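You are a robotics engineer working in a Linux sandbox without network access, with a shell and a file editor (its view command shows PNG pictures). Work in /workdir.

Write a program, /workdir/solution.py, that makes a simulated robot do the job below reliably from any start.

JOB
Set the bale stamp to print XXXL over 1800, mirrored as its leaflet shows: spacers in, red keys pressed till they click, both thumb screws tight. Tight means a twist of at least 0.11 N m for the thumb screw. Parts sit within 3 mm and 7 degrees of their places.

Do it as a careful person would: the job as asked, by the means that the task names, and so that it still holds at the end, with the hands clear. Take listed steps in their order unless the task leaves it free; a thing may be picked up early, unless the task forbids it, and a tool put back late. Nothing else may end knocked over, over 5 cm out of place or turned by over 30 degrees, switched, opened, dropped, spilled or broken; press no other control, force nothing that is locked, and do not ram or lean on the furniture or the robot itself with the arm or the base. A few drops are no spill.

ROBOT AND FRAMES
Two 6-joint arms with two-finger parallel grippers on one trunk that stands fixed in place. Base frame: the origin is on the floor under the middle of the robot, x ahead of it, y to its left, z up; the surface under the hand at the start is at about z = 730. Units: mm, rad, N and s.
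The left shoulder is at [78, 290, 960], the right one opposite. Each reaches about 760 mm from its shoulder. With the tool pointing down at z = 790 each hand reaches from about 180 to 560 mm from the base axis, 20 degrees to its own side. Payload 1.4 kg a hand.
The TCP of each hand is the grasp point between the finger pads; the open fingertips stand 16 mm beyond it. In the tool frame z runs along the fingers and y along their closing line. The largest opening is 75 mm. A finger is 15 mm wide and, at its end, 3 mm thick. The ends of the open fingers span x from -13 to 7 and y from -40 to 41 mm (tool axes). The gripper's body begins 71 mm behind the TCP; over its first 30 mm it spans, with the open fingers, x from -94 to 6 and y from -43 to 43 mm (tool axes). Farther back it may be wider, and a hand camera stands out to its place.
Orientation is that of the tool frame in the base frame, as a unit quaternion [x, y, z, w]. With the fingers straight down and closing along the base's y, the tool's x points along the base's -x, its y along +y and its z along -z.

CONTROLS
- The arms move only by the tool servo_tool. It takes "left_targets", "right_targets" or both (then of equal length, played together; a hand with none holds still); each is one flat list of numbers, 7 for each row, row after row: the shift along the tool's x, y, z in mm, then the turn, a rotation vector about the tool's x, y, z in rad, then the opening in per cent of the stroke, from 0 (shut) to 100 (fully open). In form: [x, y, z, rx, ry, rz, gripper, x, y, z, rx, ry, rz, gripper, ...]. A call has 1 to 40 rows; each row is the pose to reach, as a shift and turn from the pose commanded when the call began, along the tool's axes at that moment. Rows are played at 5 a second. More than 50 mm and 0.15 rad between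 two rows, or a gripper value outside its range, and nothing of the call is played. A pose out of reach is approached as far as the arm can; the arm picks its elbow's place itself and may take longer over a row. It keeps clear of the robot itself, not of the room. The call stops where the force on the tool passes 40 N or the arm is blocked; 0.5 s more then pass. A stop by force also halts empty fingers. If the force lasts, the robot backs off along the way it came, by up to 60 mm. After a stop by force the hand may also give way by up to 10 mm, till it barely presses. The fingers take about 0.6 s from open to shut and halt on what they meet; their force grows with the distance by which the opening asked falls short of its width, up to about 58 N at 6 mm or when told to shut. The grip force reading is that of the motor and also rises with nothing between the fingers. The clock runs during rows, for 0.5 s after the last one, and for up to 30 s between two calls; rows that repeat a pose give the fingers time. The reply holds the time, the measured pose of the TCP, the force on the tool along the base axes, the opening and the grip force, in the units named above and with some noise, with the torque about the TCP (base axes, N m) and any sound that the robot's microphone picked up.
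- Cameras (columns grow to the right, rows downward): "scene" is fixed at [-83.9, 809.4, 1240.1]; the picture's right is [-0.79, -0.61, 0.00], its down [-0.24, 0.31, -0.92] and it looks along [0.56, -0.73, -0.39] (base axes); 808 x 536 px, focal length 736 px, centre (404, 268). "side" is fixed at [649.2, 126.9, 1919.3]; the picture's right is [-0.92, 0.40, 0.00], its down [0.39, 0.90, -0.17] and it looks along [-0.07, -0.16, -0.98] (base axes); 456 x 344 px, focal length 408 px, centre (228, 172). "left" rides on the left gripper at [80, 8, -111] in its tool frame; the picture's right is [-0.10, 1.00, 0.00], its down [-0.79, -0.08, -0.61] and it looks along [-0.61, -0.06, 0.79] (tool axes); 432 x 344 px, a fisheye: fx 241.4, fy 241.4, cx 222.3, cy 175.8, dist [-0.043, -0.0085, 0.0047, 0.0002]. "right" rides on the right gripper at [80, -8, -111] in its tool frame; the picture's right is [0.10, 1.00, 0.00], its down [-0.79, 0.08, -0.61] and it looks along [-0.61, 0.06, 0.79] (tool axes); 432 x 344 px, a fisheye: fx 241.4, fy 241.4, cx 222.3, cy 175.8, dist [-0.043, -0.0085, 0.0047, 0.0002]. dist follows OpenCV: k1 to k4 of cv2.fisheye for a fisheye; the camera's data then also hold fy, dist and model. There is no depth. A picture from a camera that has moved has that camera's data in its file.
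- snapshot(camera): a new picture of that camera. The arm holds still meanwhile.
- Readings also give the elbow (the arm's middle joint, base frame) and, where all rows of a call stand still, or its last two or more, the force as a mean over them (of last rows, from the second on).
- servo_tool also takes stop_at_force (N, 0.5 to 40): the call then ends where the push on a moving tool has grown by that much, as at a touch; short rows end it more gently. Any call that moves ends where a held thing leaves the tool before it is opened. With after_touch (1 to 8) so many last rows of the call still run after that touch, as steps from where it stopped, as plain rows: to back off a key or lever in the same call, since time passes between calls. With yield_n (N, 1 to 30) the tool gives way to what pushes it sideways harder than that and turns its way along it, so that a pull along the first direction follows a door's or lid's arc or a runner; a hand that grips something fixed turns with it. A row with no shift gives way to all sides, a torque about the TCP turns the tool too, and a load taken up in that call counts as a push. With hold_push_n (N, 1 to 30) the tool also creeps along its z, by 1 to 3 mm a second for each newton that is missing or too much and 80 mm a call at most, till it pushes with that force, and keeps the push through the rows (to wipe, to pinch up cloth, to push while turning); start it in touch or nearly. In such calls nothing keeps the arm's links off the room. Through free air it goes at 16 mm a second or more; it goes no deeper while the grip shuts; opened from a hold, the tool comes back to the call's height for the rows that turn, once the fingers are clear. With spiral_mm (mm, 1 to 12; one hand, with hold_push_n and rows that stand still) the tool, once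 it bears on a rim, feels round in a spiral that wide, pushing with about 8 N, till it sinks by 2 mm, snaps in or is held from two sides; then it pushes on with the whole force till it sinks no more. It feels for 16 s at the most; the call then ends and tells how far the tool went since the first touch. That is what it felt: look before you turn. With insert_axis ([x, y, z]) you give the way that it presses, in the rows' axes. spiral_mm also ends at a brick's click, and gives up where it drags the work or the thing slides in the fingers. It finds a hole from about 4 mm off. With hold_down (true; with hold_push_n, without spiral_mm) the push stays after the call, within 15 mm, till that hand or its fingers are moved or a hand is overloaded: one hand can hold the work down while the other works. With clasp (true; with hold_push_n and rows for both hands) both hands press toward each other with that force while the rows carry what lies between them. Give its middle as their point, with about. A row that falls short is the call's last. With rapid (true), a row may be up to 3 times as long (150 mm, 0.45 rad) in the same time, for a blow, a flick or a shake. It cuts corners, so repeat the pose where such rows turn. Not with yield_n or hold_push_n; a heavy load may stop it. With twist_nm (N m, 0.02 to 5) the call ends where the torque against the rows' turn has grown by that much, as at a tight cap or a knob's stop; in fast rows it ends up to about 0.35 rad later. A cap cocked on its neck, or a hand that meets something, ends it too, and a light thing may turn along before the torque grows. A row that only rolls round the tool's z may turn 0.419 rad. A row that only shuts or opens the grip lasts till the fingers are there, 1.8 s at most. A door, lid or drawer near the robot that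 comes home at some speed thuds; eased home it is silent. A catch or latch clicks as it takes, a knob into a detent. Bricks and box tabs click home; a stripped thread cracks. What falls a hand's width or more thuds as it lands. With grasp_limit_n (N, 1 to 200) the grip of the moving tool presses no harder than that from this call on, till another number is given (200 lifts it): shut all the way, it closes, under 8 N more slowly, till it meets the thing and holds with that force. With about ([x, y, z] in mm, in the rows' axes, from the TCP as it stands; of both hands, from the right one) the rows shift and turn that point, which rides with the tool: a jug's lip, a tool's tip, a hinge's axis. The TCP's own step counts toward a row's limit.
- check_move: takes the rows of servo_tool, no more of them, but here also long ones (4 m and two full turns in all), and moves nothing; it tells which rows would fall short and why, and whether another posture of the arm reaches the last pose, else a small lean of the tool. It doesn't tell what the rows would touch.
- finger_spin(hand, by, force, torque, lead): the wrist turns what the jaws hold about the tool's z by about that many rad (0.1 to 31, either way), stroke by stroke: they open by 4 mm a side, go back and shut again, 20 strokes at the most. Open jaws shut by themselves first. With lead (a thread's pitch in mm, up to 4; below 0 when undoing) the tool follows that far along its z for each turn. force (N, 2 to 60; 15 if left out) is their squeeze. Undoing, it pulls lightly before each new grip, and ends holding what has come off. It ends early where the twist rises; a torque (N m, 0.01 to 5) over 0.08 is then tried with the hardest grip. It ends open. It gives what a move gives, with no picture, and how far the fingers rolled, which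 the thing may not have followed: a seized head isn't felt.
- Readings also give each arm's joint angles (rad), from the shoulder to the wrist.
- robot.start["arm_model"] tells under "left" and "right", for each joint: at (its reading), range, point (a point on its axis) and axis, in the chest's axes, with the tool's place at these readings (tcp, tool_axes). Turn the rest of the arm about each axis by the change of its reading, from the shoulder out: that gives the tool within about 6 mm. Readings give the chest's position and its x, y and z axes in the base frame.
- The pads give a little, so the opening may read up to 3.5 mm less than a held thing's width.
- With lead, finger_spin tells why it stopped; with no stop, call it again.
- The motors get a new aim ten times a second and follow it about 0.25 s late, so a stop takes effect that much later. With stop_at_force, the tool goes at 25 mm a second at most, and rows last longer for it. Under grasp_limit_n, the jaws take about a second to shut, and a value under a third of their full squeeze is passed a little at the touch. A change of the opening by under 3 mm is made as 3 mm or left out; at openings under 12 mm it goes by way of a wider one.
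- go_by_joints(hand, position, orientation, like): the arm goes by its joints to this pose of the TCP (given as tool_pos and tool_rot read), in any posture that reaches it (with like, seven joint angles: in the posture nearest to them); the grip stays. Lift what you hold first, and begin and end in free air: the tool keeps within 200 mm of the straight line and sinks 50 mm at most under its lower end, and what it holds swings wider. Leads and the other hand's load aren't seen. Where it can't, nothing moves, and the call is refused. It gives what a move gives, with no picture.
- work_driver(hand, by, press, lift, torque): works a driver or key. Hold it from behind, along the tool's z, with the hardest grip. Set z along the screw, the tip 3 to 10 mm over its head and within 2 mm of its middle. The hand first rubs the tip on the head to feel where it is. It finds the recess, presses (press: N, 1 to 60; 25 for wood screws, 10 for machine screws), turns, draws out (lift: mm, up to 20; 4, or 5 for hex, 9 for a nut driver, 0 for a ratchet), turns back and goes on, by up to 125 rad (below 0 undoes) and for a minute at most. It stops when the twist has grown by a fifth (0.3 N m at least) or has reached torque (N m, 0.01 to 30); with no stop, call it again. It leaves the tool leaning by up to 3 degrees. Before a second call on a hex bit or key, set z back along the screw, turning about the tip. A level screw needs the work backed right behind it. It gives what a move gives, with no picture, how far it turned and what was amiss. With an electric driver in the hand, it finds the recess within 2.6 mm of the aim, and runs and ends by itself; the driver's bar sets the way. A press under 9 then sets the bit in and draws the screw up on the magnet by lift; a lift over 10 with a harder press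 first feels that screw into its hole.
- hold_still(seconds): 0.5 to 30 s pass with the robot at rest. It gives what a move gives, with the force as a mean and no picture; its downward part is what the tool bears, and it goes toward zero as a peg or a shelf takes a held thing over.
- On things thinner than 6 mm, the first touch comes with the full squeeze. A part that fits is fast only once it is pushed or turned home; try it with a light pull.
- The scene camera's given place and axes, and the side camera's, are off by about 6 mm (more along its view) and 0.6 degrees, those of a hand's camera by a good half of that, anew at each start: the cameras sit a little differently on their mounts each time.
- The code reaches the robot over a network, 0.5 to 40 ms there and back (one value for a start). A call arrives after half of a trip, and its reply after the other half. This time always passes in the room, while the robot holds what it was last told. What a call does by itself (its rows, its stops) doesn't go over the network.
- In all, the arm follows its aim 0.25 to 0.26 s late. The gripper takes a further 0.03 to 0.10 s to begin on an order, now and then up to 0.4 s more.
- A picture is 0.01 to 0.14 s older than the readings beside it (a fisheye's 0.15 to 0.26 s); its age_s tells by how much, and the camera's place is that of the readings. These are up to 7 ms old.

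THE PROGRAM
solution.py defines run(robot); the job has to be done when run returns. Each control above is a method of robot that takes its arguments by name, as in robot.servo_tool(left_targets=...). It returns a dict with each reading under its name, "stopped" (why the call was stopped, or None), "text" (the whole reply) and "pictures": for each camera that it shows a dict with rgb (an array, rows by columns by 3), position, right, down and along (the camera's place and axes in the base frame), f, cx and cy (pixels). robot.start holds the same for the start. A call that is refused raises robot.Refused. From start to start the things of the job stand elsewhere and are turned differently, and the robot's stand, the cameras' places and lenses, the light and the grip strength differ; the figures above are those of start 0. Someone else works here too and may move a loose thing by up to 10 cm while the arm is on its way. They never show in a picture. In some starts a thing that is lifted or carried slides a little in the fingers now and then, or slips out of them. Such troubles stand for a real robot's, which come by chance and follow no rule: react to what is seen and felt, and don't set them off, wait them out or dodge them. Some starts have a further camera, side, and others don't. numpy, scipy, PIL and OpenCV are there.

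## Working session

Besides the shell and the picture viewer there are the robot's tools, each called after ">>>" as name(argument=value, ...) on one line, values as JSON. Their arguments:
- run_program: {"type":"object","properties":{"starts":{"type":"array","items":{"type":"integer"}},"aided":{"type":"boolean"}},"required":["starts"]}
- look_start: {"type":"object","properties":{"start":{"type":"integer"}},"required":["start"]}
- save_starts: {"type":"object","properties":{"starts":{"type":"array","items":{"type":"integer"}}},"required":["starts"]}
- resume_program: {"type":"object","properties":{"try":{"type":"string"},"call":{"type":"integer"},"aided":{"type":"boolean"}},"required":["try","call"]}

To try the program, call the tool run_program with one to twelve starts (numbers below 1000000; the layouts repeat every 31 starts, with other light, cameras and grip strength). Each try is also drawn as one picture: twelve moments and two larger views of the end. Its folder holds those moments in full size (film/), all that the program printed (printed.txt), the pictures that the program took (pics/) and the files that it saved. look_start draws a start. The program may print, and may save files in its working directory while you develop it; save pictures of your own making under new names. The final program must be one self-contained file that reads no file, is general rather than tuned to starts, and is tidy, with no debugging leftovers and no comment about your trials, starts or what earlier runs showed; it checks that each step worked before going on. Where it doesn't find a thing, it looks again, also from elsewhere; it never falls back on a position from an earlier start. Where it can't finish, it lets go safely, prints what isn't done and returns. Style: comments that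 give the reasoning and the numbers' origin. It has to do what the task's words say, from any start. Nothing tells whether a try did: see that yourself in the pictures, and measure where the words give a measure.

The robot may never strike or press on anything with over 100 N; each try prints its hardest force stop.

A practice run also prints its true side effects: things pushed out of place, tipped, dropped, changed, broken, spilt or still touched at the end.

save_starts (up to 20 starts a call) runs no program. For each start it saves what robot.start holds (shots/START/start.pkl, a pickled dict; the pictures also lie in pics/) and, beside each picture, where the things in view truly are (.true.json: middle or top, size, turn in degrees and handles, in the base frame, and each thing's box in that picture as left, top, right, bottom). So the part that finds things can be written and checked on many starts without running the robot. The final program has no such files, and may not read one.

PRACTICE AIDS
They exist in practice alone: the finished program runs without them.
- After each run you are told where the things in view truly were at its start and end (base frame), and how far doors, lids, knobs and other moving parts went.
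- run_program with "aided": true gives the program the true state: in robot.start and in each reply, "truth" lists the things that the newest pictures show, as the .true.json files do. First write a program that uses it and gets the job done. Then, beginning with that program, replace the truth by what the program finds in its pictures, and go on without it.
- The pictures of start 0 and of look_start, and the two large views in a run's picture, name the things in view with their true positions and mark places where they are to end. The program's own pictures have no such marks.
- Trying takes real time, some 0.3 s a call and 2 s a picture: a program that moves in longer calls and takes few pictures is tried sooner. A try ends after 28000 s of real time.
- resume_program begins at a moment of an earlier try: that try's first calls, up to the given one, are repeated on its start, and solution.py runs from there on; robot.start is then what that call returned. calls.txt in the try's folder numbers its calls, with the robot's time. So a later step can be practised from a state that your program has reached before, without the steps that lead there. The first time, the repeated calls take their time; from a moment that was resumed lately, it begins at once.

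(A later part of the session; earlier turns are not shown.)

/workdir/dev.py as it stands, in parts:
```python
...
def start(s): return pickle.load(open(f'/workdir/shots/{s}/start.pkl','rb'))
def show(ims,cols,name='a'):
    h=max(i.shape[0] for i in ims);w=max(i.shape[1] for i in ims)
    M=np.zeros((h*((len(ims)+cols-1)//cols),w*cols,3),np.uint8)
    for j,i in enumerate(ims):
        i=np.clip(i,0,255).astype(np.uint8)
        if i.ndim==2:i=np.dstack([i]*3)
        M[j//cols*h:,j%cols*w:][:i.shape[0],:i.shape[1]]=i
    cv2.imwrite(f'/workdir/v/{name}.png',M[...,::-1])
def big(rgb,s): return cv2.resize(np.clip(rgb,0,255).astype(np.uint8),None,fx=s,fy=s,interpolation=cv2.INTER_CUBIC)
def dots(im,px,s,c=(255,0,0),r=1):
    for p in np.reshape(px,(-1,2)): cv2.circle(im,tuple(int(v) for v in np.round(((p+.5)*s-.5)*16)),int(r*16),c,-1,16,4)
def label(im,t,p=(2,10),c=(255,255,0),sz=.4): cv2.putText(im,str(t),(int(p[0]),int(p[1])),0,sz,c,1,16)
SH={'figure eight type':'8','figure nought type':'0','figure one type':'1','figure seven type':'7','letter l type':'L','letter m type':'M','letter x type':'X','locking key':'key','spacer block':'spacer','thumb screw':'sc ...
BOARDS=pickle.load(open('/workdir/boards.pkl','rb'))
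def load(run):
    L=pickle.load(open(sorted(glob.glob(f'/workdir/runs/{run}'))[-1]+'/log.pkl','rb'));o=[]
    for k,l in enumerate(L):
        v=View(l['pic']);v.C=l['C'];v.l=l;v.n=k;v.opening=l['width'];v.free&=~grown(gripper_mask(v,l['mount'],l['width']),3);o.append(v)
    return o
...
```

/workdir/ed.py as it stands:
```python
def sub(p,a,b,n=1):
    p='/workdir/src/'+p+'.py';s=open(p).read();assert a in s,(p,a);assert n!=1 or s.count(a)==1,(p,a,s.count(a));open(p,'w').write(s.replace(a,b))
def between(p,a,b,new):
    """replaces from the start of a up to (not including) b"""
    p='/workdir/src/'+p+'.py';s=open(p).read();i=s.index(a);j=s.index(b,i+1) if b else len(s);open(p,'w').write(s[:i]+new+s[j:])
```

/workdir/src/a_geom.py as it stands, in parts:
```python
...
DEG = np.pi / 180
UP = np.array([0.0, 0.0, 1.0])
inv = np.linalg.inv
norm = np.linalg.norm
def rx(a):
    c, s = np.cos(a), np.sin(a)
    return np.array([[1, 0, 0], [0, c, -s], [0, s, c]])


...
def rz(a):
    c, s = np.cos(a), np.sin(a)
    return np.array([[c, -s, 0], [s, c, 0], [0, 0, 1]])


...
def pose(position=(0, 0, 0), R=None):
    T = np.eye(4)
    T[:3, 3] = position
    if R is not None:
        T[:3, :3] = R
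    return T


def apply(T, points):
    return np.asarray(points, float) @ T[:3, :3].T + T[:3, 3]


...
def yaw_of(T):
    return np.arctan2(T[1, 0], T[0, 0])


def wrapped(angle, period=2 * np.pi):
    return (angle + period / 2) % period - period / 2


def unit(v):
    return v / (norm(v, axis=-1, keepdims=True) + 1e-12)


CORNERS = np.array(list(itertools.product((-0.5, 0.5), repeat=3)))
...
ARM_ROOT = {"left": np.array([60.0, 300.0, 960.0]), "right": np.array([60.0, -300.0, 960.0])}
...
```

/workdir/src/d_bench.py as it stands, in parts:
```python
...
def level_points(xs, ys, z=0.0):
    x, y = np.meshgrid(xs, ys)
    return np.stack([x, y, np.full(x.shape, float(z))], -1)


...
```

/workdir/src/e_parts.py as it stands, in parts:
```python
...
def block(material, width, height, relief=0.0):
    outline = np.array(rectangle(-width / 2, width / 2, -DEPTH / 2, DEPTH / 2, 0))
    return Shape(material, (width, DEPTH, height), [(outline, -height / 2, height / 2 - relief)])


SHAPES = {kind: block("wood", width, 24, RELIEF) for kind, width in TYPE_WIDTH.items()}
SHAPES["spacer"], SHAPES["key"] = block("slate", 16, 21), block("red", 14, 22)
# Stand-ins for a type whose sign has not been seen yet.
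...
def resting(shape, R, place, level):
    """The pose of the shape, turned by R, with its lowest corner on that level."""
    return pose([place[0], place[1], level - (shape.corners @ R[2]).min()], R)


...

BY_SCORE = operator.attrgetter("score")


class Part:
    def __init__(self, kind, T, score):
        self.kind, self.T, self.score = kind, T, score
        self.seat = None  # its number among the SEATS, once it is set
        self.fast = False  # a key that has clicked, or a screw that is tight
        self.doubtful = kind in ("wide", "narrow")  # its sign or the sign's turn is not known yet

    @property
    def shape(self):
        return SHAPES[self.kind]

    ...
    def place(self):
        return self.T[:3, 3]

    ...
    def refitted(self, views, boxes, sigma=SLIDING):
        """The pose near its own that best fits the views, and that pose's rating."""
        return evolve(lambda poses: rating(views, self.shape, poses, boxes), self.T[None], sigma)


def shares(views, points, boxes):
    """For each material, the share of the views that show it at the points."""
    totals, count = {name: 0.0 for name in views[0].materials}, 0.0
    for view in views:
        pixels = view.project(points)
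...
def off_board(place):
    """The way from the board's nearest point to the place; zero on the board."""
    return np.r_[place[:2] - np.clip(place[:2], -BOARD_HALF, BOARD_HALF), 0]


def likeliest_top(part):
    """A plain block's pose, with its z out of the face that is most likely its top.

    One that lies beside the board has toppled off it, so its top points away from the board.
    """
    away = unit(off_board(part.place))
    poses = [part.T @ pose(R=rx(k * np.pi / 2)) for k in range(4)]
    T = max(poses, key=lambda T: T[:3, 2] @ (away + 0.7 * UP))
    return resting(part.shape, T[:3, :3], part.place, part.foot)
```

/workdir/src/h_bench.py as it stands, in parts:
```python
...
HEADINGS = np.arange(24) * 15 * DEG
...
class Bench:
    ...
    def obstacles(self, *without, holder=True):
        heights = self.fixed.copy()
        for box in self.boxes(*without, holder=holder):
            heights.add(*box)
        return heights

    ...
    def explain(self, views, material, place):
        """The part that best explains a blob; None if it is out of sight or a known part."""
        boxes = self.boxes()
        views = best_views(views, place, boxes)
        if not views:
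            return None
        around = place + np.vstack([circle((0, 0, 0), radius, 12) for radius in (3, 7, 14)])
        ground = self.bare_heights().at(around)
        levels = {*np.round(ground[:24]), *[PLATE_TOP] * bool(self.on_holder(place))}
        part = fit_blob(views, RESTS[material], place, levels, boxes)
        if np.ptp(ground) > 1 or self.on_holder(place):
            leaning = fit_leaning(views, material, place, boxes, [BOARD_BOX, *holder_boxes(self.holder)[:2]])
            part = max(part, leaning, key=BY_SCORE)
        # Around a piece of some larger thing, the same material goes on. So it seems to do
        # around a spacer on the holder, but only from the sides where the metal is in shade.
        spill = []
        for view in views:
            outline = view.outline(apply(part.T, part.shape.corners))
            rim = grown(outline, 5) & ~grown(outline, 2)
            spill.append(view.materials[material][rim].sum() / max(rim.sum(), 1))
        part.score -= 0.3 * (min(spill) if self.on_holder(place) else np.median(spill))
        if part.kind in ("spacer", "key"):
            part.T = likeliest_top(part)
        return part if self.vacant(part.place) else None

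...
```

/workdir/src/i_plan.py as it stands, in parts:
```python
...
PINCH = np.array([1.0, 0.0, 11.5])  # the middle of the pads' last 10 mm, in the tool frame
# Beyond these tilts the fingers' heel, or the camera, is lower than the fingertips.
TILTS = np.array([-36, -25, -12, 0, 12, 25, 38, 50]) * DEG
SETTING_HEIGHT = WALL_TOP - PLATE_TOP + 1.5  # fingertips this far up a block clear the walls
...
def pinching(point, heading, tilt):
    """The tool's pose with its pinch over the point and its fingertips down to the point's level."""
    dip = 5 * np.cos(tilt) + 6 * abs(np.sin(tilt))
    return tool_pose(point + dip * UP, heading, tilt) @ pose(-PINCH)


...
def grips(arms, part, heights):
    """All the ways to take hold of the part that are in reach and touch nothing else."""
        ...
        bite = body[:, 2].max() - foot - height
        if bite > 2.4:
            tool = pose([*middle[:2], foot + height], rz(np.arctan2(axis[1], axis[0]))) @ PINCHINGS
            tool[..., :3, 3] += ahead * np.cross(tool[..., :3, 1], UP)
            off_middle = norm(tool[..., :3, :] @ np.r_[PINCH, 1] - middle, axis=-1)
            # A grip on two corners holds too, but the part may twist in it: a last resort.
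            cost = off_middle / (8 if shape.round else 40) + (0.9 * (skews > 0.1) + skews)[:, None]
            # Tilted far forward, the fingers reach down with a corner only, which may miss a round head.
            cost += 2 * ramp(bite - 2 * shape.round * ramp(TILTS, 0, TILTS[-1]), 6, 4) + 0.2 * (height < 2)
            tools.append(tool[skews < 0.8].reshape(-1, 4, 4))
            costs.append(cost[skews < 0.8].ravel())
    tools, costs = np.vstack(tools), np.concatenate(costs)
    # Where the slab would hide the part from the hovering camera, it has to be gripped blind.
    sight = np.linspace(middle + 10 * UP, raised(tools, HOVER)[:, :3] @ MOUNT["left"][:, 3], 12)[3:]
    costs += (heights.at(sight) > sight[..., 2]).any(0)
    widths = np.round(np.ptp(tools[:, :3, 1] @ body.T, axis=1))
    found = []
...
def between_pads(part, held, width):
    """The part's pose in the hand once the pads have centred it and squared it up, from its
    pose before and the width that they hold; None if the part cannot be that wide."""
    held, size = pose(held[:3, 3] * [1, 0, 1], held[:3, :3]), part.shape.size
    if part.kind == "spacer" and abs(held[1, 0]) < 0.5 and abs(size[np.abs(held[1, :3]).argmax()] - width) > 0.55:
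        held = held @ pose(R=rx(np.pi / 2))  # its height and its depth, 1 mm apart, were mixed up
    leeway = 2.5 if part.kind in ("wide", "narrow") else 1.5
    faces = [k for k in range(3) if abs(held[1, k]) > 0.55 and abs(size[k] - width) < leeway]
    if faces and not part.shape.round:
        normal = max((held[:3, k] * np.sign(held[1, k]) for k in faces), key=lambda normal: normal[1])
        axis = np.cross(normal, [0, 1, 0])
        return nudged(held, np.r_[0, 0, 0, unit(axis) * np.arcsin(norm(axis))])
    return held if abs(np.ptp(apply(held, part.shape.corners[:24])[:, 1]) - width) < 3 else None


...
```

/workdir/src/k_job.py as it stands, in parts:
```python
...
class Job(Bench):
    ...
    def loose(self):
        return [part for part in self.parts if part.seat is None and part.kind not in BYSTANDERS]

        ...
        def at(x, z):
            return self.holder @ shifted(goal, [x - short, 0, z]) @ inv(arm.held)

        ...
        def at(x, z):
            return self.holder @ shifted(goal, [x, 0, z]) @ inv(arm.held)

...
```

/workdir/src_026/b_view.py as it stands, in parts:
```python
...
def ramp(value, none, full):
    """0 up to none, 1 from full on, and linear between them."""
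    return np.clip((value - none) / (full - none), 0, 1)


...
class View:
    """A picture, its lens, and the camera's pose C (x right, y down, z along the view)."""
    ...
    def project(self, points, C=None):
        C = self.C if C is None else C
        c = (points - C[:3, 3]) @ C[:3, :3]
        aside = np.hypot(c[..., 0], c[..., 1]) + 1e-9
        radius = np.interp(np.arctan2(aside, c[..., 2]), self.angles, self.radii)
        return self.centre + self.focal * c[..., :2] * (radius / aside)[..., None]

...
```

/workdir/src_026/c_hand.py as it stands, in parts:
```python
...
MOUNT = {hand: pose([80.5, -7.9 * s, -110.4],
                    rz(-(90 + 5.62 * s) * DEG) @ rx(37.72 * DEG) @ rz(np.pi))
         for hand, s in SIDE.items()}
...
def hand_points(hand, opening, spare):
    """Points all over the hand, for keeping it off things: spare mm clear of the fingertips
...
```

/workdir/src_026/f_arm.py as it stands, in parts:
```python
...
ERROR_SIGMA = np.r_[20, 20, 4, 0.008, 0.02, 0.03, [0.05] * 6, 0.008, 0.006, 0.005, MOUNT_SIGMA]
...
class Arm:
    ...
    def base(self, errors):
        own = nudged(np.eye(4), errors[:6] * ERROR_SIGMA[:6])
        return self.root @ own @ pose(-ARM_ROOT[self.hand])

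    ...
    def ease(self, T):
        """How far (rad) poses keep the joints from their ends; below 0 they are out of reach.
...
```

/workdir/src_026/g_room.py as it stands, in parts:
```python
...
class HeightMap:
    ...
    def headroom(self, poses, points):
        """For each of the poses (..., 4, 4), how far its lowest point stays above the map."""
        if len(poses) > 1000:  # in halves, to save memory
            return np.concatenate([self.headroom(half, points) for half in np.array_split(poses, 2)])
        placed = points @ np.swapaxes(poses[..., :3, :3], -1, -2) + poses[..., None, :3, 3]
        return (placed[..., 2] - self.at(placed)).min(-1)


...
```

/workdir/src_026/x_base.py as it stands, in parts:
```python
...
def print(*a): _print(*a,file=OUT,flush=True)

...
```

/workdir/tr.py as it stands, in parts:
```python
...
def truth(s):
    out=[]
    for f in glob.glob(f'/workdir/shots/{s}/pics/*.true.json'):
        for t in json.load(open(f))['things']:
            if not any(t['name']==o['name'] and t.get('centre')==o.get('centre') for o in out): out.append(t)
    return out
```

```bash
cd /workdir && cat tr.py; python - <<'E'
from dev import *
import tr
for t in tr.truth(0):
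    if t['name'] in('locking key','spacer block'): print(t)
n=0
for s in list(range(39))+[44]:
    W=BOARDS[s%31]
    for t in tr.truth(s):
        if t['name'] in('locking key','spacer block'):
            n+=1;p=apply(inv(W),t['centre'])
            if t['tilt']>5 or p[2]<6: print(s,t['name'][:6],p.round(),off_board(p)[:2].round(),round(wrapped(t['yaw']*DEG-yaw_of(W))/DEG),t['tilt'],t.get('size'))
print(n)
E
for r in runs/027_*; do echo $r $(grep -h "  press" $r/out.txt | sed -E 's/.*press ([0-9]+) (.).* w (.*)/\2\3(\1)/' | head -12); done
```

```text
import json,glob,os
def truth(s):
    out=[]
    for f in glob.glob(f'/workdir/shots/{s}/pics/*.true.json'):
        for t in json.load(open(f))['things']:
            if not any(t['name']==o['name'] and t.get('centre')==o.get('centre') for o in out): out.append(t)
    return out
{'name': 'spacer block', 'centre': [506.0, -226.0, 750.0], 'size': [16.0, 22.0, 21.0], 'yaw': 126.0, 'tilt': 0, 'foot_top_z': [740.0, 761.0], 'box': [220, 108, 228, 119]}
{'name': 'spacer block', 'centre': [679.0, -261.0, 741.0], 'size': [16.0, 22.0, 21.0], 'yaw': -114.0, 'tilt': 90, 'foot_top_z': [730.0, 752.0], 'box': [162, 123, 170, 130]}
{'name': 'locking key', 'centre': [378.0, -94.0, 751.0], 'size': [14.0, 22.0, 22.0], 'yaw': 99.0, 'tilt': 0, 'foot_top_z': [740.0, 761.0], 'box': [277, 132, 286, 141]}
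{'name': 'locking key', 'centre': [582.0, -227.0, 751.0], 'size': [14.0, 22.0, 22.0], 'yaw': 5.0, 'tilt': 0, 'foot_top_z': [740.0, 761.0], 'box': [196, 118, 204, 128]}
0 spacer [311. 194.   1.] [ 0. 29.] -24 90 [16.0, 22.0, 21.0]
3 lockin [ -45. -194.   -3.] [  0. -29.] 112 90 [14.0, 22.0, 22.0]
4 lockin [348. -22.   1.] [28.  0.] -89 90 [14.0, 22.0, 22.0]
8 spacer [ 175. -192.   -2.] [  0. -27.] -16 90 [16.0, 22.0, 21.0]
8 lockin [ 216. -174.    1.] [ 0. -9.] -82 0 [14.0, 22.0, 22.0]
9 spacer [ 88. 197.  -2.] [ 0. 32.] -90 90 [16.0, 22.0, 21.0]
11 spacer [247. 179.   0.] [ 0. 14.] -151 0 [16.0, 22.0, 21.0]
14 spacer [ 200. -192.   -2.] [  0. -27.] -26 90 [16.0, 22.0, 21.0]
15 lockin [ 36. 182.  -3.] [ 0. 17.] -14 90 [14.0, 22.0, 22.0]
16 lockin [ 69. 186.  -3.] [ 0. 21.] -104 90 [14.0, 22.0, 22.0]
17 spacer [  34. -193.    1.] [  0. -28.] -14 90 [16.0, 22.0, 21.0]
17 lockin [ 178. -193.    1.] [  0. -28.] -22 90 [14.0, 22.0, 22.0]
17 lockin [  90. -179.    1.] [  0. -14.] 160 0 [14.0, 22.0, 22.0]
21 spacer [ 37. 184.  -2.] [ 0. 19.] -29 90 [16.0, 22.0, 21.0]
21 lockin [157. 193.  -3.] [ 0. 28.] -48 90 [14.0, 22.0, 22.0]
24 lockin [214. 188.   1.] [ 0. 23.] 178 90 [14.0, 22.0, 22.0]
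26 spacer [-108. -195.   -2.] [  0. -30.] 112 90 [16.0, 22.0, 21.0]
27 spacer [ 187. -193.    1.] [  0. -28.] -44 90 [16.0, 22.0, 21.0]
31 spacer [311. 194.   1.] [ 0. 29.] -24 90 [16.0, 22.0, 21.0]
34 lockin [ -45. -194.   -3.] [  0. -29.] 112 90 [14.0, 22.0, 22.0]
35 lockin [348. -22.   1.] [28.  0.] -89 90 [14.0, 22.0, 22.0]
152
runs/027_start36 l20.7(15) l21.1(15)
runs/027_start37 r20.9(12) r20.9(3)
runs/027_start46 l20.7(24)
runs/027_start47 r20.7(21) r20.7(12)
runs/027_start48 l20.4(27) l20.4(30) l20.4(30) l20.4(39) l20.4(39) l20.4(39) l20.4(30) l20.4(30) l20.4(30) l20.4(39) l20.4(39) l20.4(39)
runs/027_start49 l21.0(15) r20.6(12)
runs/027_start53 r20.8(15) r20.8(18)
runs/027_start56 l20.9(18) l20.7(12)
runs/027_start59 r20.8(15) r20.8(15)
runs/027_start66 l20.7(15) r20.7(15)
runs/027_start75 l21.0(15) l20.8(9)
runs/027_start83 r20.6(15) r20.3(36) r20.3(30) r20.3(33) r20.3(36) r20.3(36) r20.3(33) r20.3(36) r20.3(36) r20.3(30) l20.3(36) l20.3(36)
```

```bash
cd /workdir && cat > t45.py <<'E'
from dev import *
import tr
for run in sorted(glob.glob('runs/02[0-9]_start*')):
    s=int(run.split('start')[1])
    if s%31 not in (0,3,4,8,9,14,15,16,17,21,24,26,27) or not os.path.exists(run+'/log.pkl'): continue
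    try: L=pickle.load(open(run+'/log.pkl','rb'))
    except Exception: continue
    d={}
    for l in L:
        T=[t for t in l['truth'] or [] if SH.get(t['name']) in('key','spacer') and 757<t['centre'][2]<761]
        if len(T)>=len(d): d=T
    print(run[5:],s%31,[(SH[t['name']][:2],int(t['centre'][2]-700),t['tilt']) for t in d])
E
python t45.py
```

```text
021_start0 0 [('sp', 58, 0)]
022_start0 0 [('sp', 58, 0), ('sp', 58, 180), ('ke', 59, 0), ('ke', 59, 0)]
022_start16 16 [('sp', 58, 0), ('sp', 58, 0), ('ke', 59, 0), ('ke', 59, 0)]
022_start17 17 []
022_start21 21 [('sp', 58, 180), ('sp', 58, 0), ('ke', 59, 0), ('ke', 59, 90)]
022_start9 9 [('sp', 58, 0), ('sp', 58, 0), ('ke', 59, 90), ('ke', 59, 0)]
023_start17 17 []
025_start31 0 [('sp', 58, 0), ('sp', 58, 0), ('ke', 60, 0), ('ke', 59, 0)]
025_start35 4 [('sp', 58, 0), ('sp', 58, 0), ('ke', 59, 0), ('ke', 59, 0)]
025_start40 9 [('sp', 58, 0), ('sp', 58, 0), ('ke', 59, 0), ('ke', 59, 0)]
025_start48 17 [('sp', 58, 0)]
025_start52 21 [('sp', 58, 180), ('sp', 58, 0), ('ke', 59, 0), ('ke', 59, 0)]
026_start34 3 [('sp', 58, 0), ('sp', 58, 0), ('ke', 59, 0), ('ke', 59, 0)]
026_start39 8 [('sp', 58, 0), ('sp', 58, 0), ('ke', 59, 0), ('ke', 59, 0)]
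026_start45 14 [('sp', 58, 0), ('sp', 58, 0), ('ke', 59, 0), ('ke', 59, 0)]
026_start55 24 [('sp', 58, 0), ('sp', 58, 0), ('ke', 59, 0), ('ke', 59, 0)]
026_start57 26 [('sp', 58, 0), ('sp', 58, 0), ('ke', 59, 0), ('ke', 59, 0)]
026_start58 27 [('sp', 58, 0), ('sp', 58, 180), ('ke', 59, 0), ('ke', 59, 0)]
027_start46 15 [('sp', 58, 0), ('sp', 58, 0), ('ke', 59, 0)]
027_start47 16 [('sp', 58, 0), ('sp', 58, 0), ('ke', 59, 0), ('ke', 59, 0)]
027_start48 17 [('sp', 58, 0), ('sp', 58, 0)]
027_start66 4 [('sp', 58, 0), ('sp', 58, 0), ('ke', 59, 0), ('ke', 59, 0)]
027_start83 21 [('sp', 58, 180), ('sp', 58, 0), ('ke', 59, 0)]
```

```bash
cd /workdir && grep -n "transfer key\|transfer spacer\|TROUBLE\|^survey" runs/027_start48/out.txt | sed -E 's/  +/ /g; s/\[ /[/g' | cut -c1-420 | head -24; grep -n "^survey" runs/027_start46/out.txt | head -4 | cut -c1-450
```

```text
43:survey 0(-126,88)0.72 M(-65,-50)0.76 7(-127,-115)0.73 0(-274,110)0.73 X(-52,147)0.73 X(-298,5)0.74 X(-247,-16)0.74 1(-228,-150)0.74 screw(49,-84)0.77 spacer(242,-149)0.65 screw(125,177)0.76 stand(245,101)0.78 stand(245,20)0.78 wide^(-176,-195)0.66 L^(-351,-67)0.75 key^(89,-179)0.70 key^(177,-195)0.68 spacer^(33,-193)0.41 seated []
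135:TROUBLE no loose 8 was found 
163:survey screw(49,-84)0.77 spacer(242,-149)0.65 screw(125,177)0.76 key^(89,-179)0.70 key^(177,-195)0.68 spacer^(33,-193)0.41 0(-126,88)0.71 narrow^(-244,-126)0.64 M(-64,-50)0.75 0(-275,109)0.70 7(-126,-115)0.76 stand(245,100)0.77 stand(245,20)0.77 seated [0, 1, 2, 3, 4]
183:TROUBLE the narrow could not be gripped as it was seen 
217:survey screw(49,-84)0.77 spacer(242,-149)0.65 screw(125,177)0.76 key^(89,-179)0.70 spacer^(33,-193)0.41 0(-126,88)0.71 M(-64,-50)0.75 0(-275,109)0.70 7(-126,-115)0.76 stand(245,100)0.77 stand(245,20)0.77 narrow^(-244,-126)0.64 key^(177,-195)0.68 seated [0, 1, 2, 3, 4]
358:TROUBLE a part slipped out of the fingers 
391:survey screw(49,-84)0.77 spacer(242,-149)0.65 screw(125,177)0.76 key^(89,-179)0.70 spacer^(33,-193)0.41 0(-126,88)0.71 M(-64,-50)0.75 0(-275,109)0.70 7(-126,-115)0.76 stand(245,100)0.77 stand(245,20)0.77 8^(-243,-130)0.77 key^(177,-195)0.69 seated [0, 1, 2, 3, 4]
439:transfer spacer [241.57 -149.27 10.5 ] [0. 0. 1.] left 0.45 True tilt -12 [-2.75 56.65 18.5 ] [0. 0. 1.]
451:transfer spacer [33.44 -192.9 1. ] [-0.28 -0.96 -0. ] left 2.76 False tilt -25 [-35. -125. 11.] [-1. -0. -0.]
461:transfer spacer [-36.5 -125.83 11. ] [-1. 0. 0.] left 1.50 False tilt 50 [-105. -75. 11.24] [0.05 -0.05 1. ]
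471:transfer spacer [-105.36 -74.64 10.5 ] [0. -0. 1.] left 0.34 True tilt 12 [-5.13 0.54 18.5 ] [0. 0. 1.]
483:transfer key [89.24 -178.8 1. ] [-0.36 -0.93 -0. ] left 2.93 False tilt -12 [105. -125. 11.] [-1. -0. -0.]
493:transfer key [106.14 -125.11 11. ] [-1. -0.01 -0. ] left 1.53 False tilt 50 [175. -125. 11.74] [0.03 -0.06 1. ]
508:transfer key [173.94 -122.75 11. ] [0. -0. 1.] left 0.32 True tilt 12 [-19.53 57.74 19. ] [0. 0. 1.]
530:TROUBLE the key did not go home 
565:survey screw(49,-84)0.77 screw(125,177)0.76 key(-34,126)0.75 M(-64,-50)0.75 7(-126,-115)0.76 stand(245,100)0.77 stand(245,20)0.77 key^(177,-195)0.69 seated [0, 1, 2, 3, 4, 5, 6, 7, 8, 9]
572:transfer key [-34.04 126.01 11. ] [-0. -0. 1.] left 0.32 True tilt 12 [-19.01 57.87 19. ] [0. 0. 1.]
577:TROUBLE a part slipped out of the fingers 
608:survey screw(49,-84)0.77 screw(125,177)0.76 M(-64,-50)0.75 7(-126,-115)0.76 stand(245,100)0.77 stand(245,20)0.77 key(-33,132)0.76 key^(178,-194)0.67 seated [0, 1, 2, 3, 4, 5, 6, 7, 8, 9]
616:transfer key [-33.35 131.63 11. ] [0. 0. 1.] left 0.45 True tilt -25 [-19.58 57.65 19. ] [0. 0. 1.]
638:TROUBLE the key did not go home 
661:survey screw(49,-84)0.77 screw(125,177)0.76 M(-64,-50)0.75 7(-126,-115)0.76 stand(245,100)0.77 stand(245,20)0.77 key(-40,127)0.71 spacer^(-3,60)0.65 key(181,-200)0.62 seated [0, 1, 2, 3, 4, 5, 6, 7, 9]
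663:transfer spacer [-2.51 59.57 22.59] [0.01 0.47 0.88] left 3.02 False tilt -36 [-0. 125. 9.2] [-0.88 -0.47 0.07]
673:transfer spacer [-1.53 121.37 10.5 ] [-0. 0. 1.] left 0.49 True tilt 12 [1.15 58.32 18.5 ] [0. 0. 1.]
29:survey X(53,-74)0.67 0(-19,-35)0.70 M(-64,-50)0.70 spacer(180,-110)0.64 X(-291,3)0.70 L(-301,-44)0.72 7(-126,-115)0.66 key(132,-70)0.71 0(-280,-103)0.77 8(-238,-96)0.61 stand(245,101)0.72 spacer(242,138)0.57 stand(245,21)0.73 1^(-334,-103)0.70 key^(36,182)0.65 X(-61,-184)0.71 screw(-16,-112)0.67 screw(256,-24)0.63 seated []
260:survey M(-64,-50)0.70 7(-126,-115)0.66 stand(245,101)0.72 stand(245,21)0.73 screw(-175,-100)0.53 screw(256,-24)0.63 key^(36,183)0.70 seated [0, 1, 2, 3, 4, 5, 6, 7, 8, 9, 10]
277:survey M(-64,-50)0.70 7(-126,-115)0.66 stand(245,101)0.72 stand(245,21)0.73 screw(-175,-100)0.53 screw(256,-24)0.63 key^(36,183)0.70 seated [0, 1, 2, 3, 4, 5, 6, 7, 8, 9, 10]
295:survey M(-64,-50)0.70 7(-126,-115)0.66 stand(245,101)0.72 stand(245,21)0.73 screw(-175,-100)0.53 screw(256,-24)0.63 key^(36,183)0.70 seated [0, 1, 2, 3, 4, 5, 6, 7, 8, 9, 10]
```

```bash
cd /workdir && grep -h "EVENT\|  press\|undone" runs/022_start9/out.txt runs/022_start21/out.txt | grep -v twist | cut -c1-150 | head -20; python - <<'E'
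from dev import *
import tr
rows=[]
for s in list(range(31))+[44]:
    W=BOARDS[s%31]
    for t in tr.truth(s):
        k=SH.get(t['name'])
        if k and k!='screw':
            p=apply(inv(W),t['centre'])
            if t['tilt']>5 or p[2]<6: rows.append((round(norm(off_board(p))),k,t['tilt'],int(round(p[2]+10))))
print(' '.join('%d:%s/%d/h%d'%r for r in sorted(rows)))
E
```

```text
EVENT 808.6 None snap
  press 12 r 808.6 at [ 15.69 -32.68  35.84] F [-1.0, 3.2, 12.8] M [-0.13, 0.04, -0.04] w 20.8
  press 24 r 883.7 at [ 30.09 -87.73  34.56] F [-3.1, 2.5, 28.4] M [0.16, 0.23, 0.05] w 20.4
  press 30 r 913.6 at [ 34.   -89.89  36.65] F [-3.2, -1.1, 36.0] M [-0.03, 0.13, -0.01] w 0.0
  press 33 r 1031.9 at [ 33.86 -89.18  36.65] F [-1.3, 0.1, 36.1] M [-0.01, 0.15, -0.04] w 0.0
  press 24 r 1196.0 at [ 31.38 -87.96  34.01] F [-4.3, 2.7, 28.4] M [0.25, -0.03, 0.05] w 20.4
  press 30 r 1226.2 at [ 33.82 -88.34  36.99] F [-2.6, -0.7, 34.4] M [-0.02, 0.15, -0.01] w 0.0
  press 33 r 1343.6 at [ 33.37 -88.25  36.88] F [-3.2, 0.2, 36.7] M [0.0, 0.14, -0.03] w 0.0
  press 24 r 1503.0 at [ 30.74 -87.97  33.1 ] F [-1.9, 3.2, 28.2] M [0.19, 0.27, 0.06] w 20.4
  press 33 r 1534.1 at [ 35.   -88.28  35.61] F [-4.9, -0.4, 37.0] M [-0.04, 0.12, -0.03] w 0.0
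  press 33 r 1650.4 at [ 33.87 -86.77  35.97] F [-4.2, -1.1, 36.0] M [-0.04, 0.14, 0.01] w 0.0
undone [11, 12, 13]
EVENT 955.7 None snap
  press 15 r 955.7 at [ 7.71 13.36 38.83] F [-1.6, -1.7, 13.3] M [-0.07, 0.02, -0.01] w 20.7
  press 30 r 1166.9 at [ 23.8  -42.73  30.82] F [-2.7, 2.8, 29.7] M [0.19, 0.36, 0.01] w 20.1
  press 36 r 1201.5 at [ 29.14 -40.94  36.68] F [-2.7, -1.9, 37.4] M [-0.01, 0.1, -0.06] w 0.0
  press 39 l 1313.8 at [ 24.81 -43.28  34.76] F [-3.0, 3.3, 36.3] M [0.19, 0.1, -0.01] w 0.0
  press 27 r 1493.4 at [ 24.75 -40.71  34.65] F [-3.2, 3.2, 29.3] M [0.17, 0.24, 0.01] w 20.1
  press 36 r 1527.4 at [ 29.25 -40.5   35.54] F [-3.8, -1.5, 36.3] M [0.05, 0.15, 0.01] w 0.0
  press 39 l 1637.5 at [ 23.42 -41.78  34.83] F [-4.3, 5.3, 34.9] M [0.19, 0.11, -0.06] w 0.0
8:1/0/h12 9:key/0/h11 10:L/0/h12 13:1/90/h7 13:X/0/h12 14:key/0/h11 14:spacer/0/h10 15:X/0/h12 17:X/90/h11 17:key/90/h7 18:0/90/h11 19:L/90/h11 19:X/0/h12 19:spacer/90/h8 20:0/90/h11 20:8/90/h10 20:X/90/h11 21:0/90/h11 21:8/90/h10 21:8/90/h10 21:X/90/h10 21:key/90/h7 23:key/90/h11 24:1/90/h11 24:8/90/h11 24:X/90/h11 25:0/90/h11 25:X/90/h10 25:X/90/h11 27:spacer/90/h8 27:spacer/90/h8 28:8/90/h10 28:8/90/h11 28:L/90/h9 28:key/90/h7 28:key/90/h11 28:key/90/h11 28:spacer/90/h11 28:spacer/90/h11 29:X/90/h10 29:key/90/h7 29:spacer/90/h11 30:0/180/h12 30:8/90/h10 30:X/90/h10 30:spacer/90/h8 31:L/90/h11 31:X/90/h10 31:X/90/h11 32:spacer/90/h8 34:0/90/h11 36:0/90/h11 39:X/180/h12
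```

```bash
cd /workdir && for k in key spacer; do echo $k; cat runs/02[567]_*/out.txt | awk -v k=$k '/^transfer/{c=$2} /^(tighten|drag)/{c=""} /^  shut/&&c==k{print $NF}' | awk '$1>18.5&&$1<22.5' | sort -n | uniq -c | awk '{printf "%s:%s ",$2,$1}'; echo; done; for r in runs/02[567]_*; do echo -n "${r#runs/} $(awk '/^transfer/{c=$2;t=$0; sub(/.*tilt /,"",t); sub(/ .*/,"",t)} /^(tighten|drag)/{c=""} /^  shut/&&c=="key"&&$NF<20.55&&$NF>19{printf "%s@%s ",$NF,t}' $r/out.txt);" ; done | tr ';' '\n' | grep @
```

```text
key
19.9:1 20.1:1 20.2:1 20.3:9 20.4:9 20.5:3 20.6:7 20.7:19 20.8:15 20.9:12 21.0:7 21.1:6 21.4:1 
spacer
19.6:2 19.7:1 19.8:1 19.9:2 20.0:1 20.4:1 20.5:6 20.6:9 20.7:11 20.8:16 20.9:11 21.0:18 21.1:11 21.2:2 21.4:1 
025_start52 20.5@25 20.1@38 20.5@50 
025_start54 20.5@25 
026_start34 20.4@12 
027_start48 20.4@12 20.4@-25 20.4@25 20.4@50 20.4@50 20.4@12 20.4@12 20.4@-25 20.2@38 
027_start83 20.3@38 20.3@50 20.3@0 20.3@0 20.3@0 20.3@12 20.3@0 19.9@50 20.3@0 20.3@-12 
```

```bash
cd /workdir && cat > st.py <<'E'
from dev import *
def revive(o,robot=None):
    if isinstance(o,tuple) and len(o)==3 and isinstance(o[0],str) and o[0]=='@':
        x=object.__new__(globals()[o[1]]);x.__dict__=revive(o[2],robot);return x
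    if isinstance(o,dict): return {k:robot if k=='robot' else revive(v,robot) for k,v in o.items()}
    if isinstance(o,list): return [revive(v,robot) for v in o]
    return o
def states(run):
    out=[]
    for c,d in pickle.load(open(f'/workdir/runs/{run}/states.pkl','rb')):
        B=object.__new__(Job);B.__dict__=revive(d);B.call=c;B.arms[1].other,B.arms[0].other=B.arms;out.append(B)
    return out
E
cat > t46.py <<'E'
from st import *
SS=states('027_start46');print([(B.call,B.pictures) for B in SS])
B=[B for B in SS if B.pictures==74][0]
p=[p for p in B.loose() if p.kind=='key'][0];print(p.T, 'board yaw',yaw_of(B.board)/DEG);h=B.obstacles(p)
for A in B.arms:
    print(A.hand,(A.errors*ERROR_SIGMA)[:12], A.base(A.errors)[:3]@np.r_[ARM_ROOT[A.hand],1])
    for tilt in (38,50,56,62):
        T=np.array([pinching(p.place*[1,1,0]+[0,0,-5],hd*DEG,tilt*DEG) for hd in range(30,151,10)])
        print(tilt,A.ease(T).round(2),h.headroom(T,hand_points(A.hand,32,1.5)).round())
print(h.at(level_points(np.arange(-20,101,10),np.arange(240,100,-10))).astype(int))
E
python t46.py
```

```text
[(0, 0), (48, 20), (61, 23), (73, 26), (85, 29), (97, 32), (108, 35), (119, 37), (134, 40), (148, 43), (162, 46), (175, 49), (188, 52), (201, 55), (214, 58), (227, 61), (240, 64), (255, 67), (268, 70), (294, 74), (294, 74), (322, 87), (322, 87), (350, 100), (350, 100), (378, 113), (378, 113), (406, 126), (406, 126), (434, 139), (434, 139), (462, 152), (462, 152), (490, 165), (490, 165), (518, 178), (518, 178), (546, 191), (546, 191), (574, 204), (574, 204), (602, 217), (602, 217), (630, 230), (630, 230), (658, 243), (658, 243), (686, 256)]
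[[ -0.    -0.92  -0.4   35.86]
 [  0.    -0.4    0.92 182.24]
 [ -1.     0.     0.    -3.  ]
 [  0.     0.     0.     1.  ]] board yaw -90.0
left [10.44 -3.53 -3.34  0.   -0.02 -0.    0.01  0.    0.    0.04  0.05 -0.03] [-246.47 -464.56  216.66]
38 [-0.3 -0.3 -0.3 -0.3 -0.3 -0.3 -0.3 -0.3 -0.3 -0.3 -0.3 -0.3 -0.3] [-6. -6. -2. -2.  2.  4.  4.  4.  2. -2. -2. -6. -6.]
50 [-0.3 -0.3 -0.3 -0.3 -0.3 -0.3 -0.3 -0.3 -0.3 -0.3 -0.3 -0.3 -0.3] [-6. -6. -3.  1.  1.  4.  4.  4.  1.  1. -3. -6. -6.]
56 [-0.3  -0.3  -0.01  0.12  0.14  0.05 -0.3  -0.3  -0.3  -0.3  -0.3  -0.3  -0.3 ] [-11. -11. -11. -11. -11. -11. -11. -11. -11. -11. -11. -11. -11.]
62 [-0.3   0.07  0.27  0.35  0.36  0.3   0.14 -0.3  -0.3  -0.3  -0.3  -0.3  -0.3 ] [-28. -28. -28. -28. -28. -28. -28. -28. -28. -28. -28. -28. -28.]
right [-4.01  0.16  4.02 -0.   -0.01  0.    0.01  0.01  0.01 -0.02  0.04  0.06] [ 349.84 -479.01  224.02]
38 [-0.31 -0.31 -0.31 -0.31 -0.31 -0.31 -0.31 -0.31 -0.31 -0.31 -0.31 -0.31 -0.31] [-6. -6. -2. -2.  2.  4.  4.  4.  2. -2. -2. -6. -6.]
50 [-0.31 -0.31 -0.31 -0.31 -0.31 -0.31 -0.31 -0.31 -0.31 -0.31 -0.31 -0.31 -0.31] [-6. -6. -3.  1.  1.  4.  4.  4.  1.  1. -3. -6. -6.]
56 [-0.31 -0.31 -0.31 -0.31 -0.31 -0.31 -0.31 -0.31 -0.31 -0.31 -0.31 -0.31 -0.31] [-11. -11. -11. -11. -11. -11. -11. -11. -11. -11. -11. -11. -11.]
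62 [-0.31 -0.31 -0.31 -0.31 -0.31 -0.31 -0.31 -0.31 -0.2  -0.19 -0.31 -0.31 -0.31] [-28. -28. -28. -28. -28. -28. -28. -28. -28. -28. -28. -28. -28.]
[[-10 -10 -10 -10 -10 -10 -10 -10 -10 -10 -10 -10 -10]
 [-10 -10 -10 -10 -10 -10 -10 -10 -10 -10 -10 -10 -10]
 [-10 -10 -10 -10 -10 -10 -10 -10 -10 -10 -10 -10 -10]
 [-10 -10 -10 -10 -10 -10 -10 -10 -10 -10 -10 -10 -10]
 [-10 -10 -10 -10 -10 -10 -10 -10 -10 -10 -10 -10 -10]
 [-10 -10 -10 -10 -10 -10 -10 -10 -10 -10 -10 -10 -10]
 [-10 -10 -10 -10 -10 -10 -10 -10 -10 -10 -10 -10 -10]
 [-10 -10 -10 -10 -10 -10 -10 -10 -10 -10 -10 -10 -10]
 [  0   0   0   0   0   0   0   0   0   0   0   0   0]
 [  0   0   0   0   0   0   0   0   0   0   0   0   0]
 [  0   0   0   0   0   0   0   0   0   0   0   0   0]
 [  0   0   0   0   0   0   0   0   0   0   0   0   0]
 [  0   0   0   0   0   0   0   0   0   0   0   0   0]
 [  0   0   0   0   0   0   0   0   0   0   0   0   0]]
```

```bash
cd /workdir && cat > t46.py <<'E'
from st import *
import dev
SS=states('027_start46')
for n in (20,74,100,139):
  B=[B for B in SS if B.pictures==n][-1 if n==20 else 0]
  p=[p for p in B.loose() if p.kind=='key' and p.place[1]>170][0];h=B.obstacles(p)
  for t in (52,53,54,55):
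    dev.TILTS=np.array([-36,-25,-12,0,12,25,38,50,t])*DEG
    dev.PINCHINGS=np.array([[pinching(np.zeros(3), heading, tilt) for tilt in dev.TILTS] for heading in HEADINGS])
    G=sorted(grips(B.arms,p,h),key=lambda g:g.cost)
    print(n,t,[(round(g.cost,1),g.width,(apply(g.tool,PINCH)-p.place).round().tolist(),round(float(g.arm.ease(g.tool)),2),round(float(h.headroom(g.tool,hand_points('left',40,1))),1)) for g in G[:3]])
E
python t46.py | sed 's/np.float64//g'; ls runs/027_start46/film | head -30; ls runs/027_start46/pics | head -5
```

```text
20 52 []
20 53 []
20 54 []
20 55 []
74 52 [((5.2), (31.0), [-2.0, -6.0, 12.0], 0.02, 3.6)]
74 53 [((4.8), (31.0), [-2.0, -6.0, 12.0], 0.09, 3.5), ((4.9), (31.0), [-1.0, -3.0, 12.0], 0.02, 4.0)]
74 54 [((4.6), (31.0), [-2.0, -6.0, 12.0], 0.15, 1.2), ((4.7), (31.0), [-1.0, -3.0, 12.0], 0.09, 1.2), ((4.8), (31.0), [0.0, -0.0, 12.0], 0.03, 1.2)]
74 55 []
100 52 []
100 53 [((5.0), (31.0), [-2.0, -6.0, 12.0], 0.05, 3.5)]
100 54 [((4.6), (31.0), [-2.0, -6.0, 12.0], 0.12, 1.2), ((4.9), (31.0), [-1.0, -3.0, 12.0], 0.06, 1.2), ((5.1), (30.0), [-3.0, -5.0, 12.0], 0.08, 0.9)]
100 55 []
139 52 []
139 53 [((5.4), (31.0), [-3.0, -5.0, 12.0], 0.06, 0.9)]
139 54 [((4.7), (30.0), [-1.0, -6.0, 12.0], 0.05, 1.2), ((4.9), (31.0), [-1.0, -3.0, 12.0], 0.06, 1.2), ((5.1), (31.0), [-3.0, -5.0, 12.0], 0.12, 0.9)]
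139 55 []
00_0s.png
01_51s.png
02_134s.png
03_221s.png
04_357s.png
05_499s.png
06_764s.png
07_1074s.png
08_1335s.png
09_1565s.png
10_1947s.png
11_2280s.png
000_left.json
000_left.png
000_right.json
000_right.png
000_scene.json
```

```bash
cd /workdir && cat > t47.py <<'E'
from dev import *
o=[]
for s in (1,2,3,5,8,10):
    st=start(s);v=View(st['pictures']['scene'])
    for h in ('left','right'):
        T=pose(st[h+'_tool_pos'],Rotation.from_quat(st[h+'_tool_rot']).as_matrix());c=apply(T,MOUNT[h][:3,3])
        o.append((norm(c-v.C[:3,3])/v.focal[0]+abs(unit(c-v.C[:3,3])[0])*1.5,s,h,v,T,c,st))
o.sort(key=lambda a:a[0]);ims=[]
for d,s,h,v,T,c,st in o[:4]:
    p=v.project(c).round().astype(int);x0,y0=max(p[0]-60,0),max(p[1]-50,0);im=big(st['pictures']['scene']['rgb'][y0:y0+100,x0:x0+120],4)
    dots(im,v.project(apply(T@MOUNT[h],CORNERS*28))-[x0,y0],4,(255,0,0),2);label(im,f'{s} {h} {norm(c-v.C[:3,3])/v.focal[0]:.2f}mm/px');ims.append(im)
show(ims,2)
E
python t47.py
```

```text
(no output)
```

View /workdir/v/a.png

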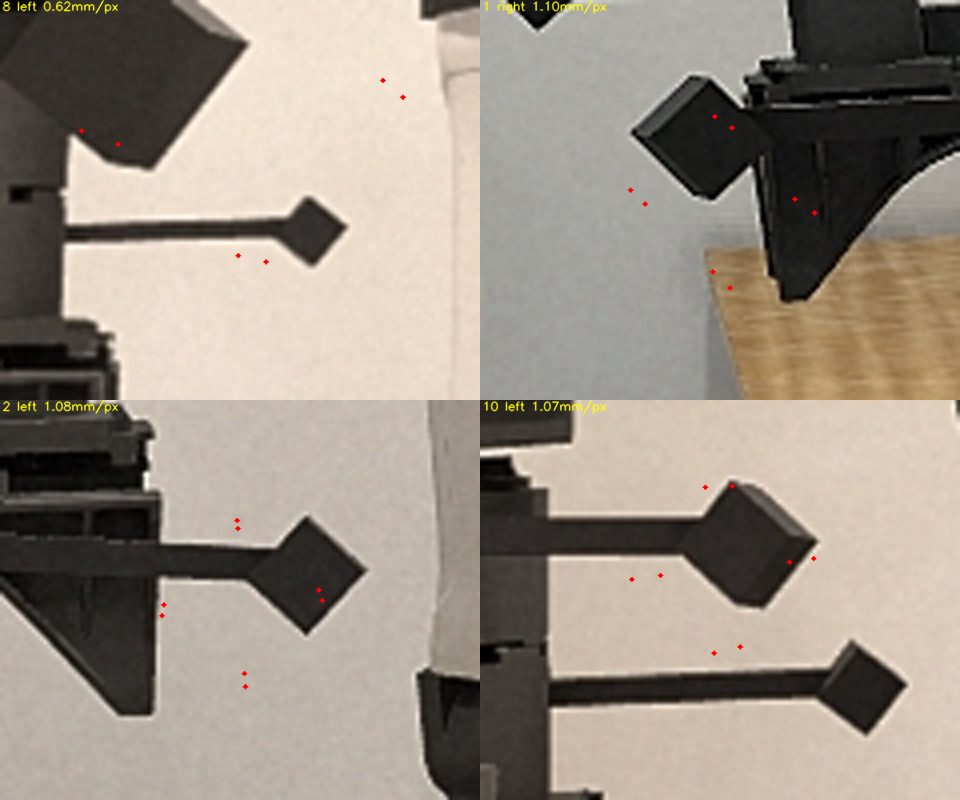

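```bash
cd /workdir && cp -r src src_027 && python - <<'E'
from ed import *
sub('i_plan','[-36, -25, -12, 0, 12, 25, 38, 50]','[-36, -25, -12, 0, 12, 25, 38, 50, 54]')
sub('i_plan','ramp(TILTS, 0, TILTS[-1])','ramp(TILTS, 0, 50 * DEG)')
sub('e_parts','block("red", 14, 22)','block("red", 14, 21.5)')
sub('e_parts','''

BY_SCORE = operator.attrgetter("score")
''','''
PLAIN = ("spacer", "key")  # blocks whose top looks like the three other faces round their x
ROLLS = np.array([pose(R=rx(k * np.pi / 2)) for k in range(4)])

BY_SCORE = operator.attrgetter("score")
''')
sub('e_parts','''is not known yet

    @property
    def shape''','''is not known yet
        self.odds = np.ones(4)  # for each of the ROLLS, that it gives a plain block's true pose

    @property
    def shape''')
sub('e_parts','''self.T[None], sigma)
''','''self.T[None], sigma)

    def weigh(self, likelihoods):
        """Takes in evidence on a plain block's top, and turns its z out of the likeliest face."""
        odds = self.odds * likelihoods
        self.T, self.odds = self.T @ ROLLS[odds.argmax()], np.roll(odds / odds.max(), -odds.argmax())
''')
between('e_parts','def likeliest_top(part):',None,'''def guess_top(part):
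    """Tells a plain block's top by where it lies. One that has toppled off the board has its top
    pointing away; within 16 mm of the edge there was no room to topple, and it slid off upright."""
    away, foot = off_board(part.place), part.foot
    toppled = norm(away) > 16 or abs(part.T[2, 0]) > 0.7
    part.weigh(np.interp((part.T @ ROLLS)[:, :3, 2] @ (unit(away) if toppled else UP), (-1, 0, 1), (0.03, 0.05, 1)))
    part.T = resting(part.shape, part.T[:3, :3], part.place, foot)


def gauge_top(part, line, width):
    """Tells a plain block's top by its width along the pads' closing line, which they measure
    to 0.2 mm: a spacer is 1 mm less high than deep, and a key 0.5 mm."""
    sizes = np.abs(line @ (part.T @ ROLLS)[:, :3, :3]).round() @ part.shape.size
    part.weigh(0.03 + np.exp(-0.5 * ((sizes - 0.1 - width) / 0.2) ** 2))


''')
sub('h_bench','''        if part.kind in ("spacer", "key"):
            part.T = likeliest_top(part)
''','''        if part.kind in PLAIN:
            guess_top(part)
''')
sub('i_plan','''    if part.kind == "spacer" and abs(held[1, 0]) < 0.5 and abs(size[np.abs(held[1, :3]).argmax()] - width) > 0.55:
        held = held @ pose(R=rx(np.pi / 2))  # its height and its depth, 1 mm apart, were mixed up
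''','')
E
cat > t46.py <<'E'
from st import *
SS=states('027_start46')
for n in (20,40,55,74,100,139):
  B=[B for B in SS if B.pictures==n][-1 if n==20 else 0];A=B.arms[0]
  p=[p for p in B.loose() if p.kind=='key' and p.place[1]>170][0]
  T=np.array([pinching(p.place*[1,1,0]+[0,0,-2]+a*rz(67*DEG)[:,0],67*DEG,54*DEG) for a in range(-15,7,3)])
  print(n,A.ease(T).round(2),(A.errors*ERROR_SIGMA)[:12].round(2),A.base(A.errors)[:3]@np.r_[ARM_ROOT[A.hand],1],apply(inv(BOARDS[15]),ARM_ROOT['left']))
E
python t46.py
```

```text
20 [ 0.28  0.24  0.19  0.14  0.09  0.02 -0.06 -0.19] [10.25 -3.5  -3.4   0.   -0.02 -0.    0.01  0.    0.    0.04  0.05 -0.03] [-246.5  -464.75  216.6 ] [-250. -475.  220.]
40 [ 0.28  0.24  0.2   0.15  0.09  0.03 -0.06 -0.18] [10.08 -3.97 -3.06 -0.   -0.02 -0.    0.01  0.    0.    0.04  0.05 -0.03] [-246.03 -464.92  216.94] [-250. -475.  220.]
55 [ 0.28  0.24  0.19  0.14  0.09  0.02 -0.06 -0.18] [10.21 -3.69 -3.7   0.   -0.02 -0.    0.01  0.    0.    0.04  0.05 -0.03] [-246.31 -464.79  216.3 ] [-250. -475.  220.]
74 [ 0.28  0.24  0.19  0.15  0.09  0.03 -0.05 -0.18] [10.44 -3.53 -3.34  0.   -0.02 -0.    0.01  0.    0.    0.04  0.05 -0.03] [-246.47 -464.56  216.66] [-250. -475.  220.]
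100 [ 0.27  0.22  0.18  0.12  0.07 -0.   -0.1  -0.3 ] [ 9.58 -3.24 -4.43  0.   -0.02 -0.    0.01  0.   -0.    0.05  0.05 -0.03] [-246.76 -465.42  215.57] [-250. -475.  220.]
139 [ 0.26  0.22  0.17  0.12  0.06 -0.01 -0.11 -0.3 ] [ 9.52 -3.01 -4.45  0.   -0.02 -0.    0.01  0.   -0.    0.05  0.05 -0.03] [-246.99 -465.48  215.55] [-250. -475.  220.]
```

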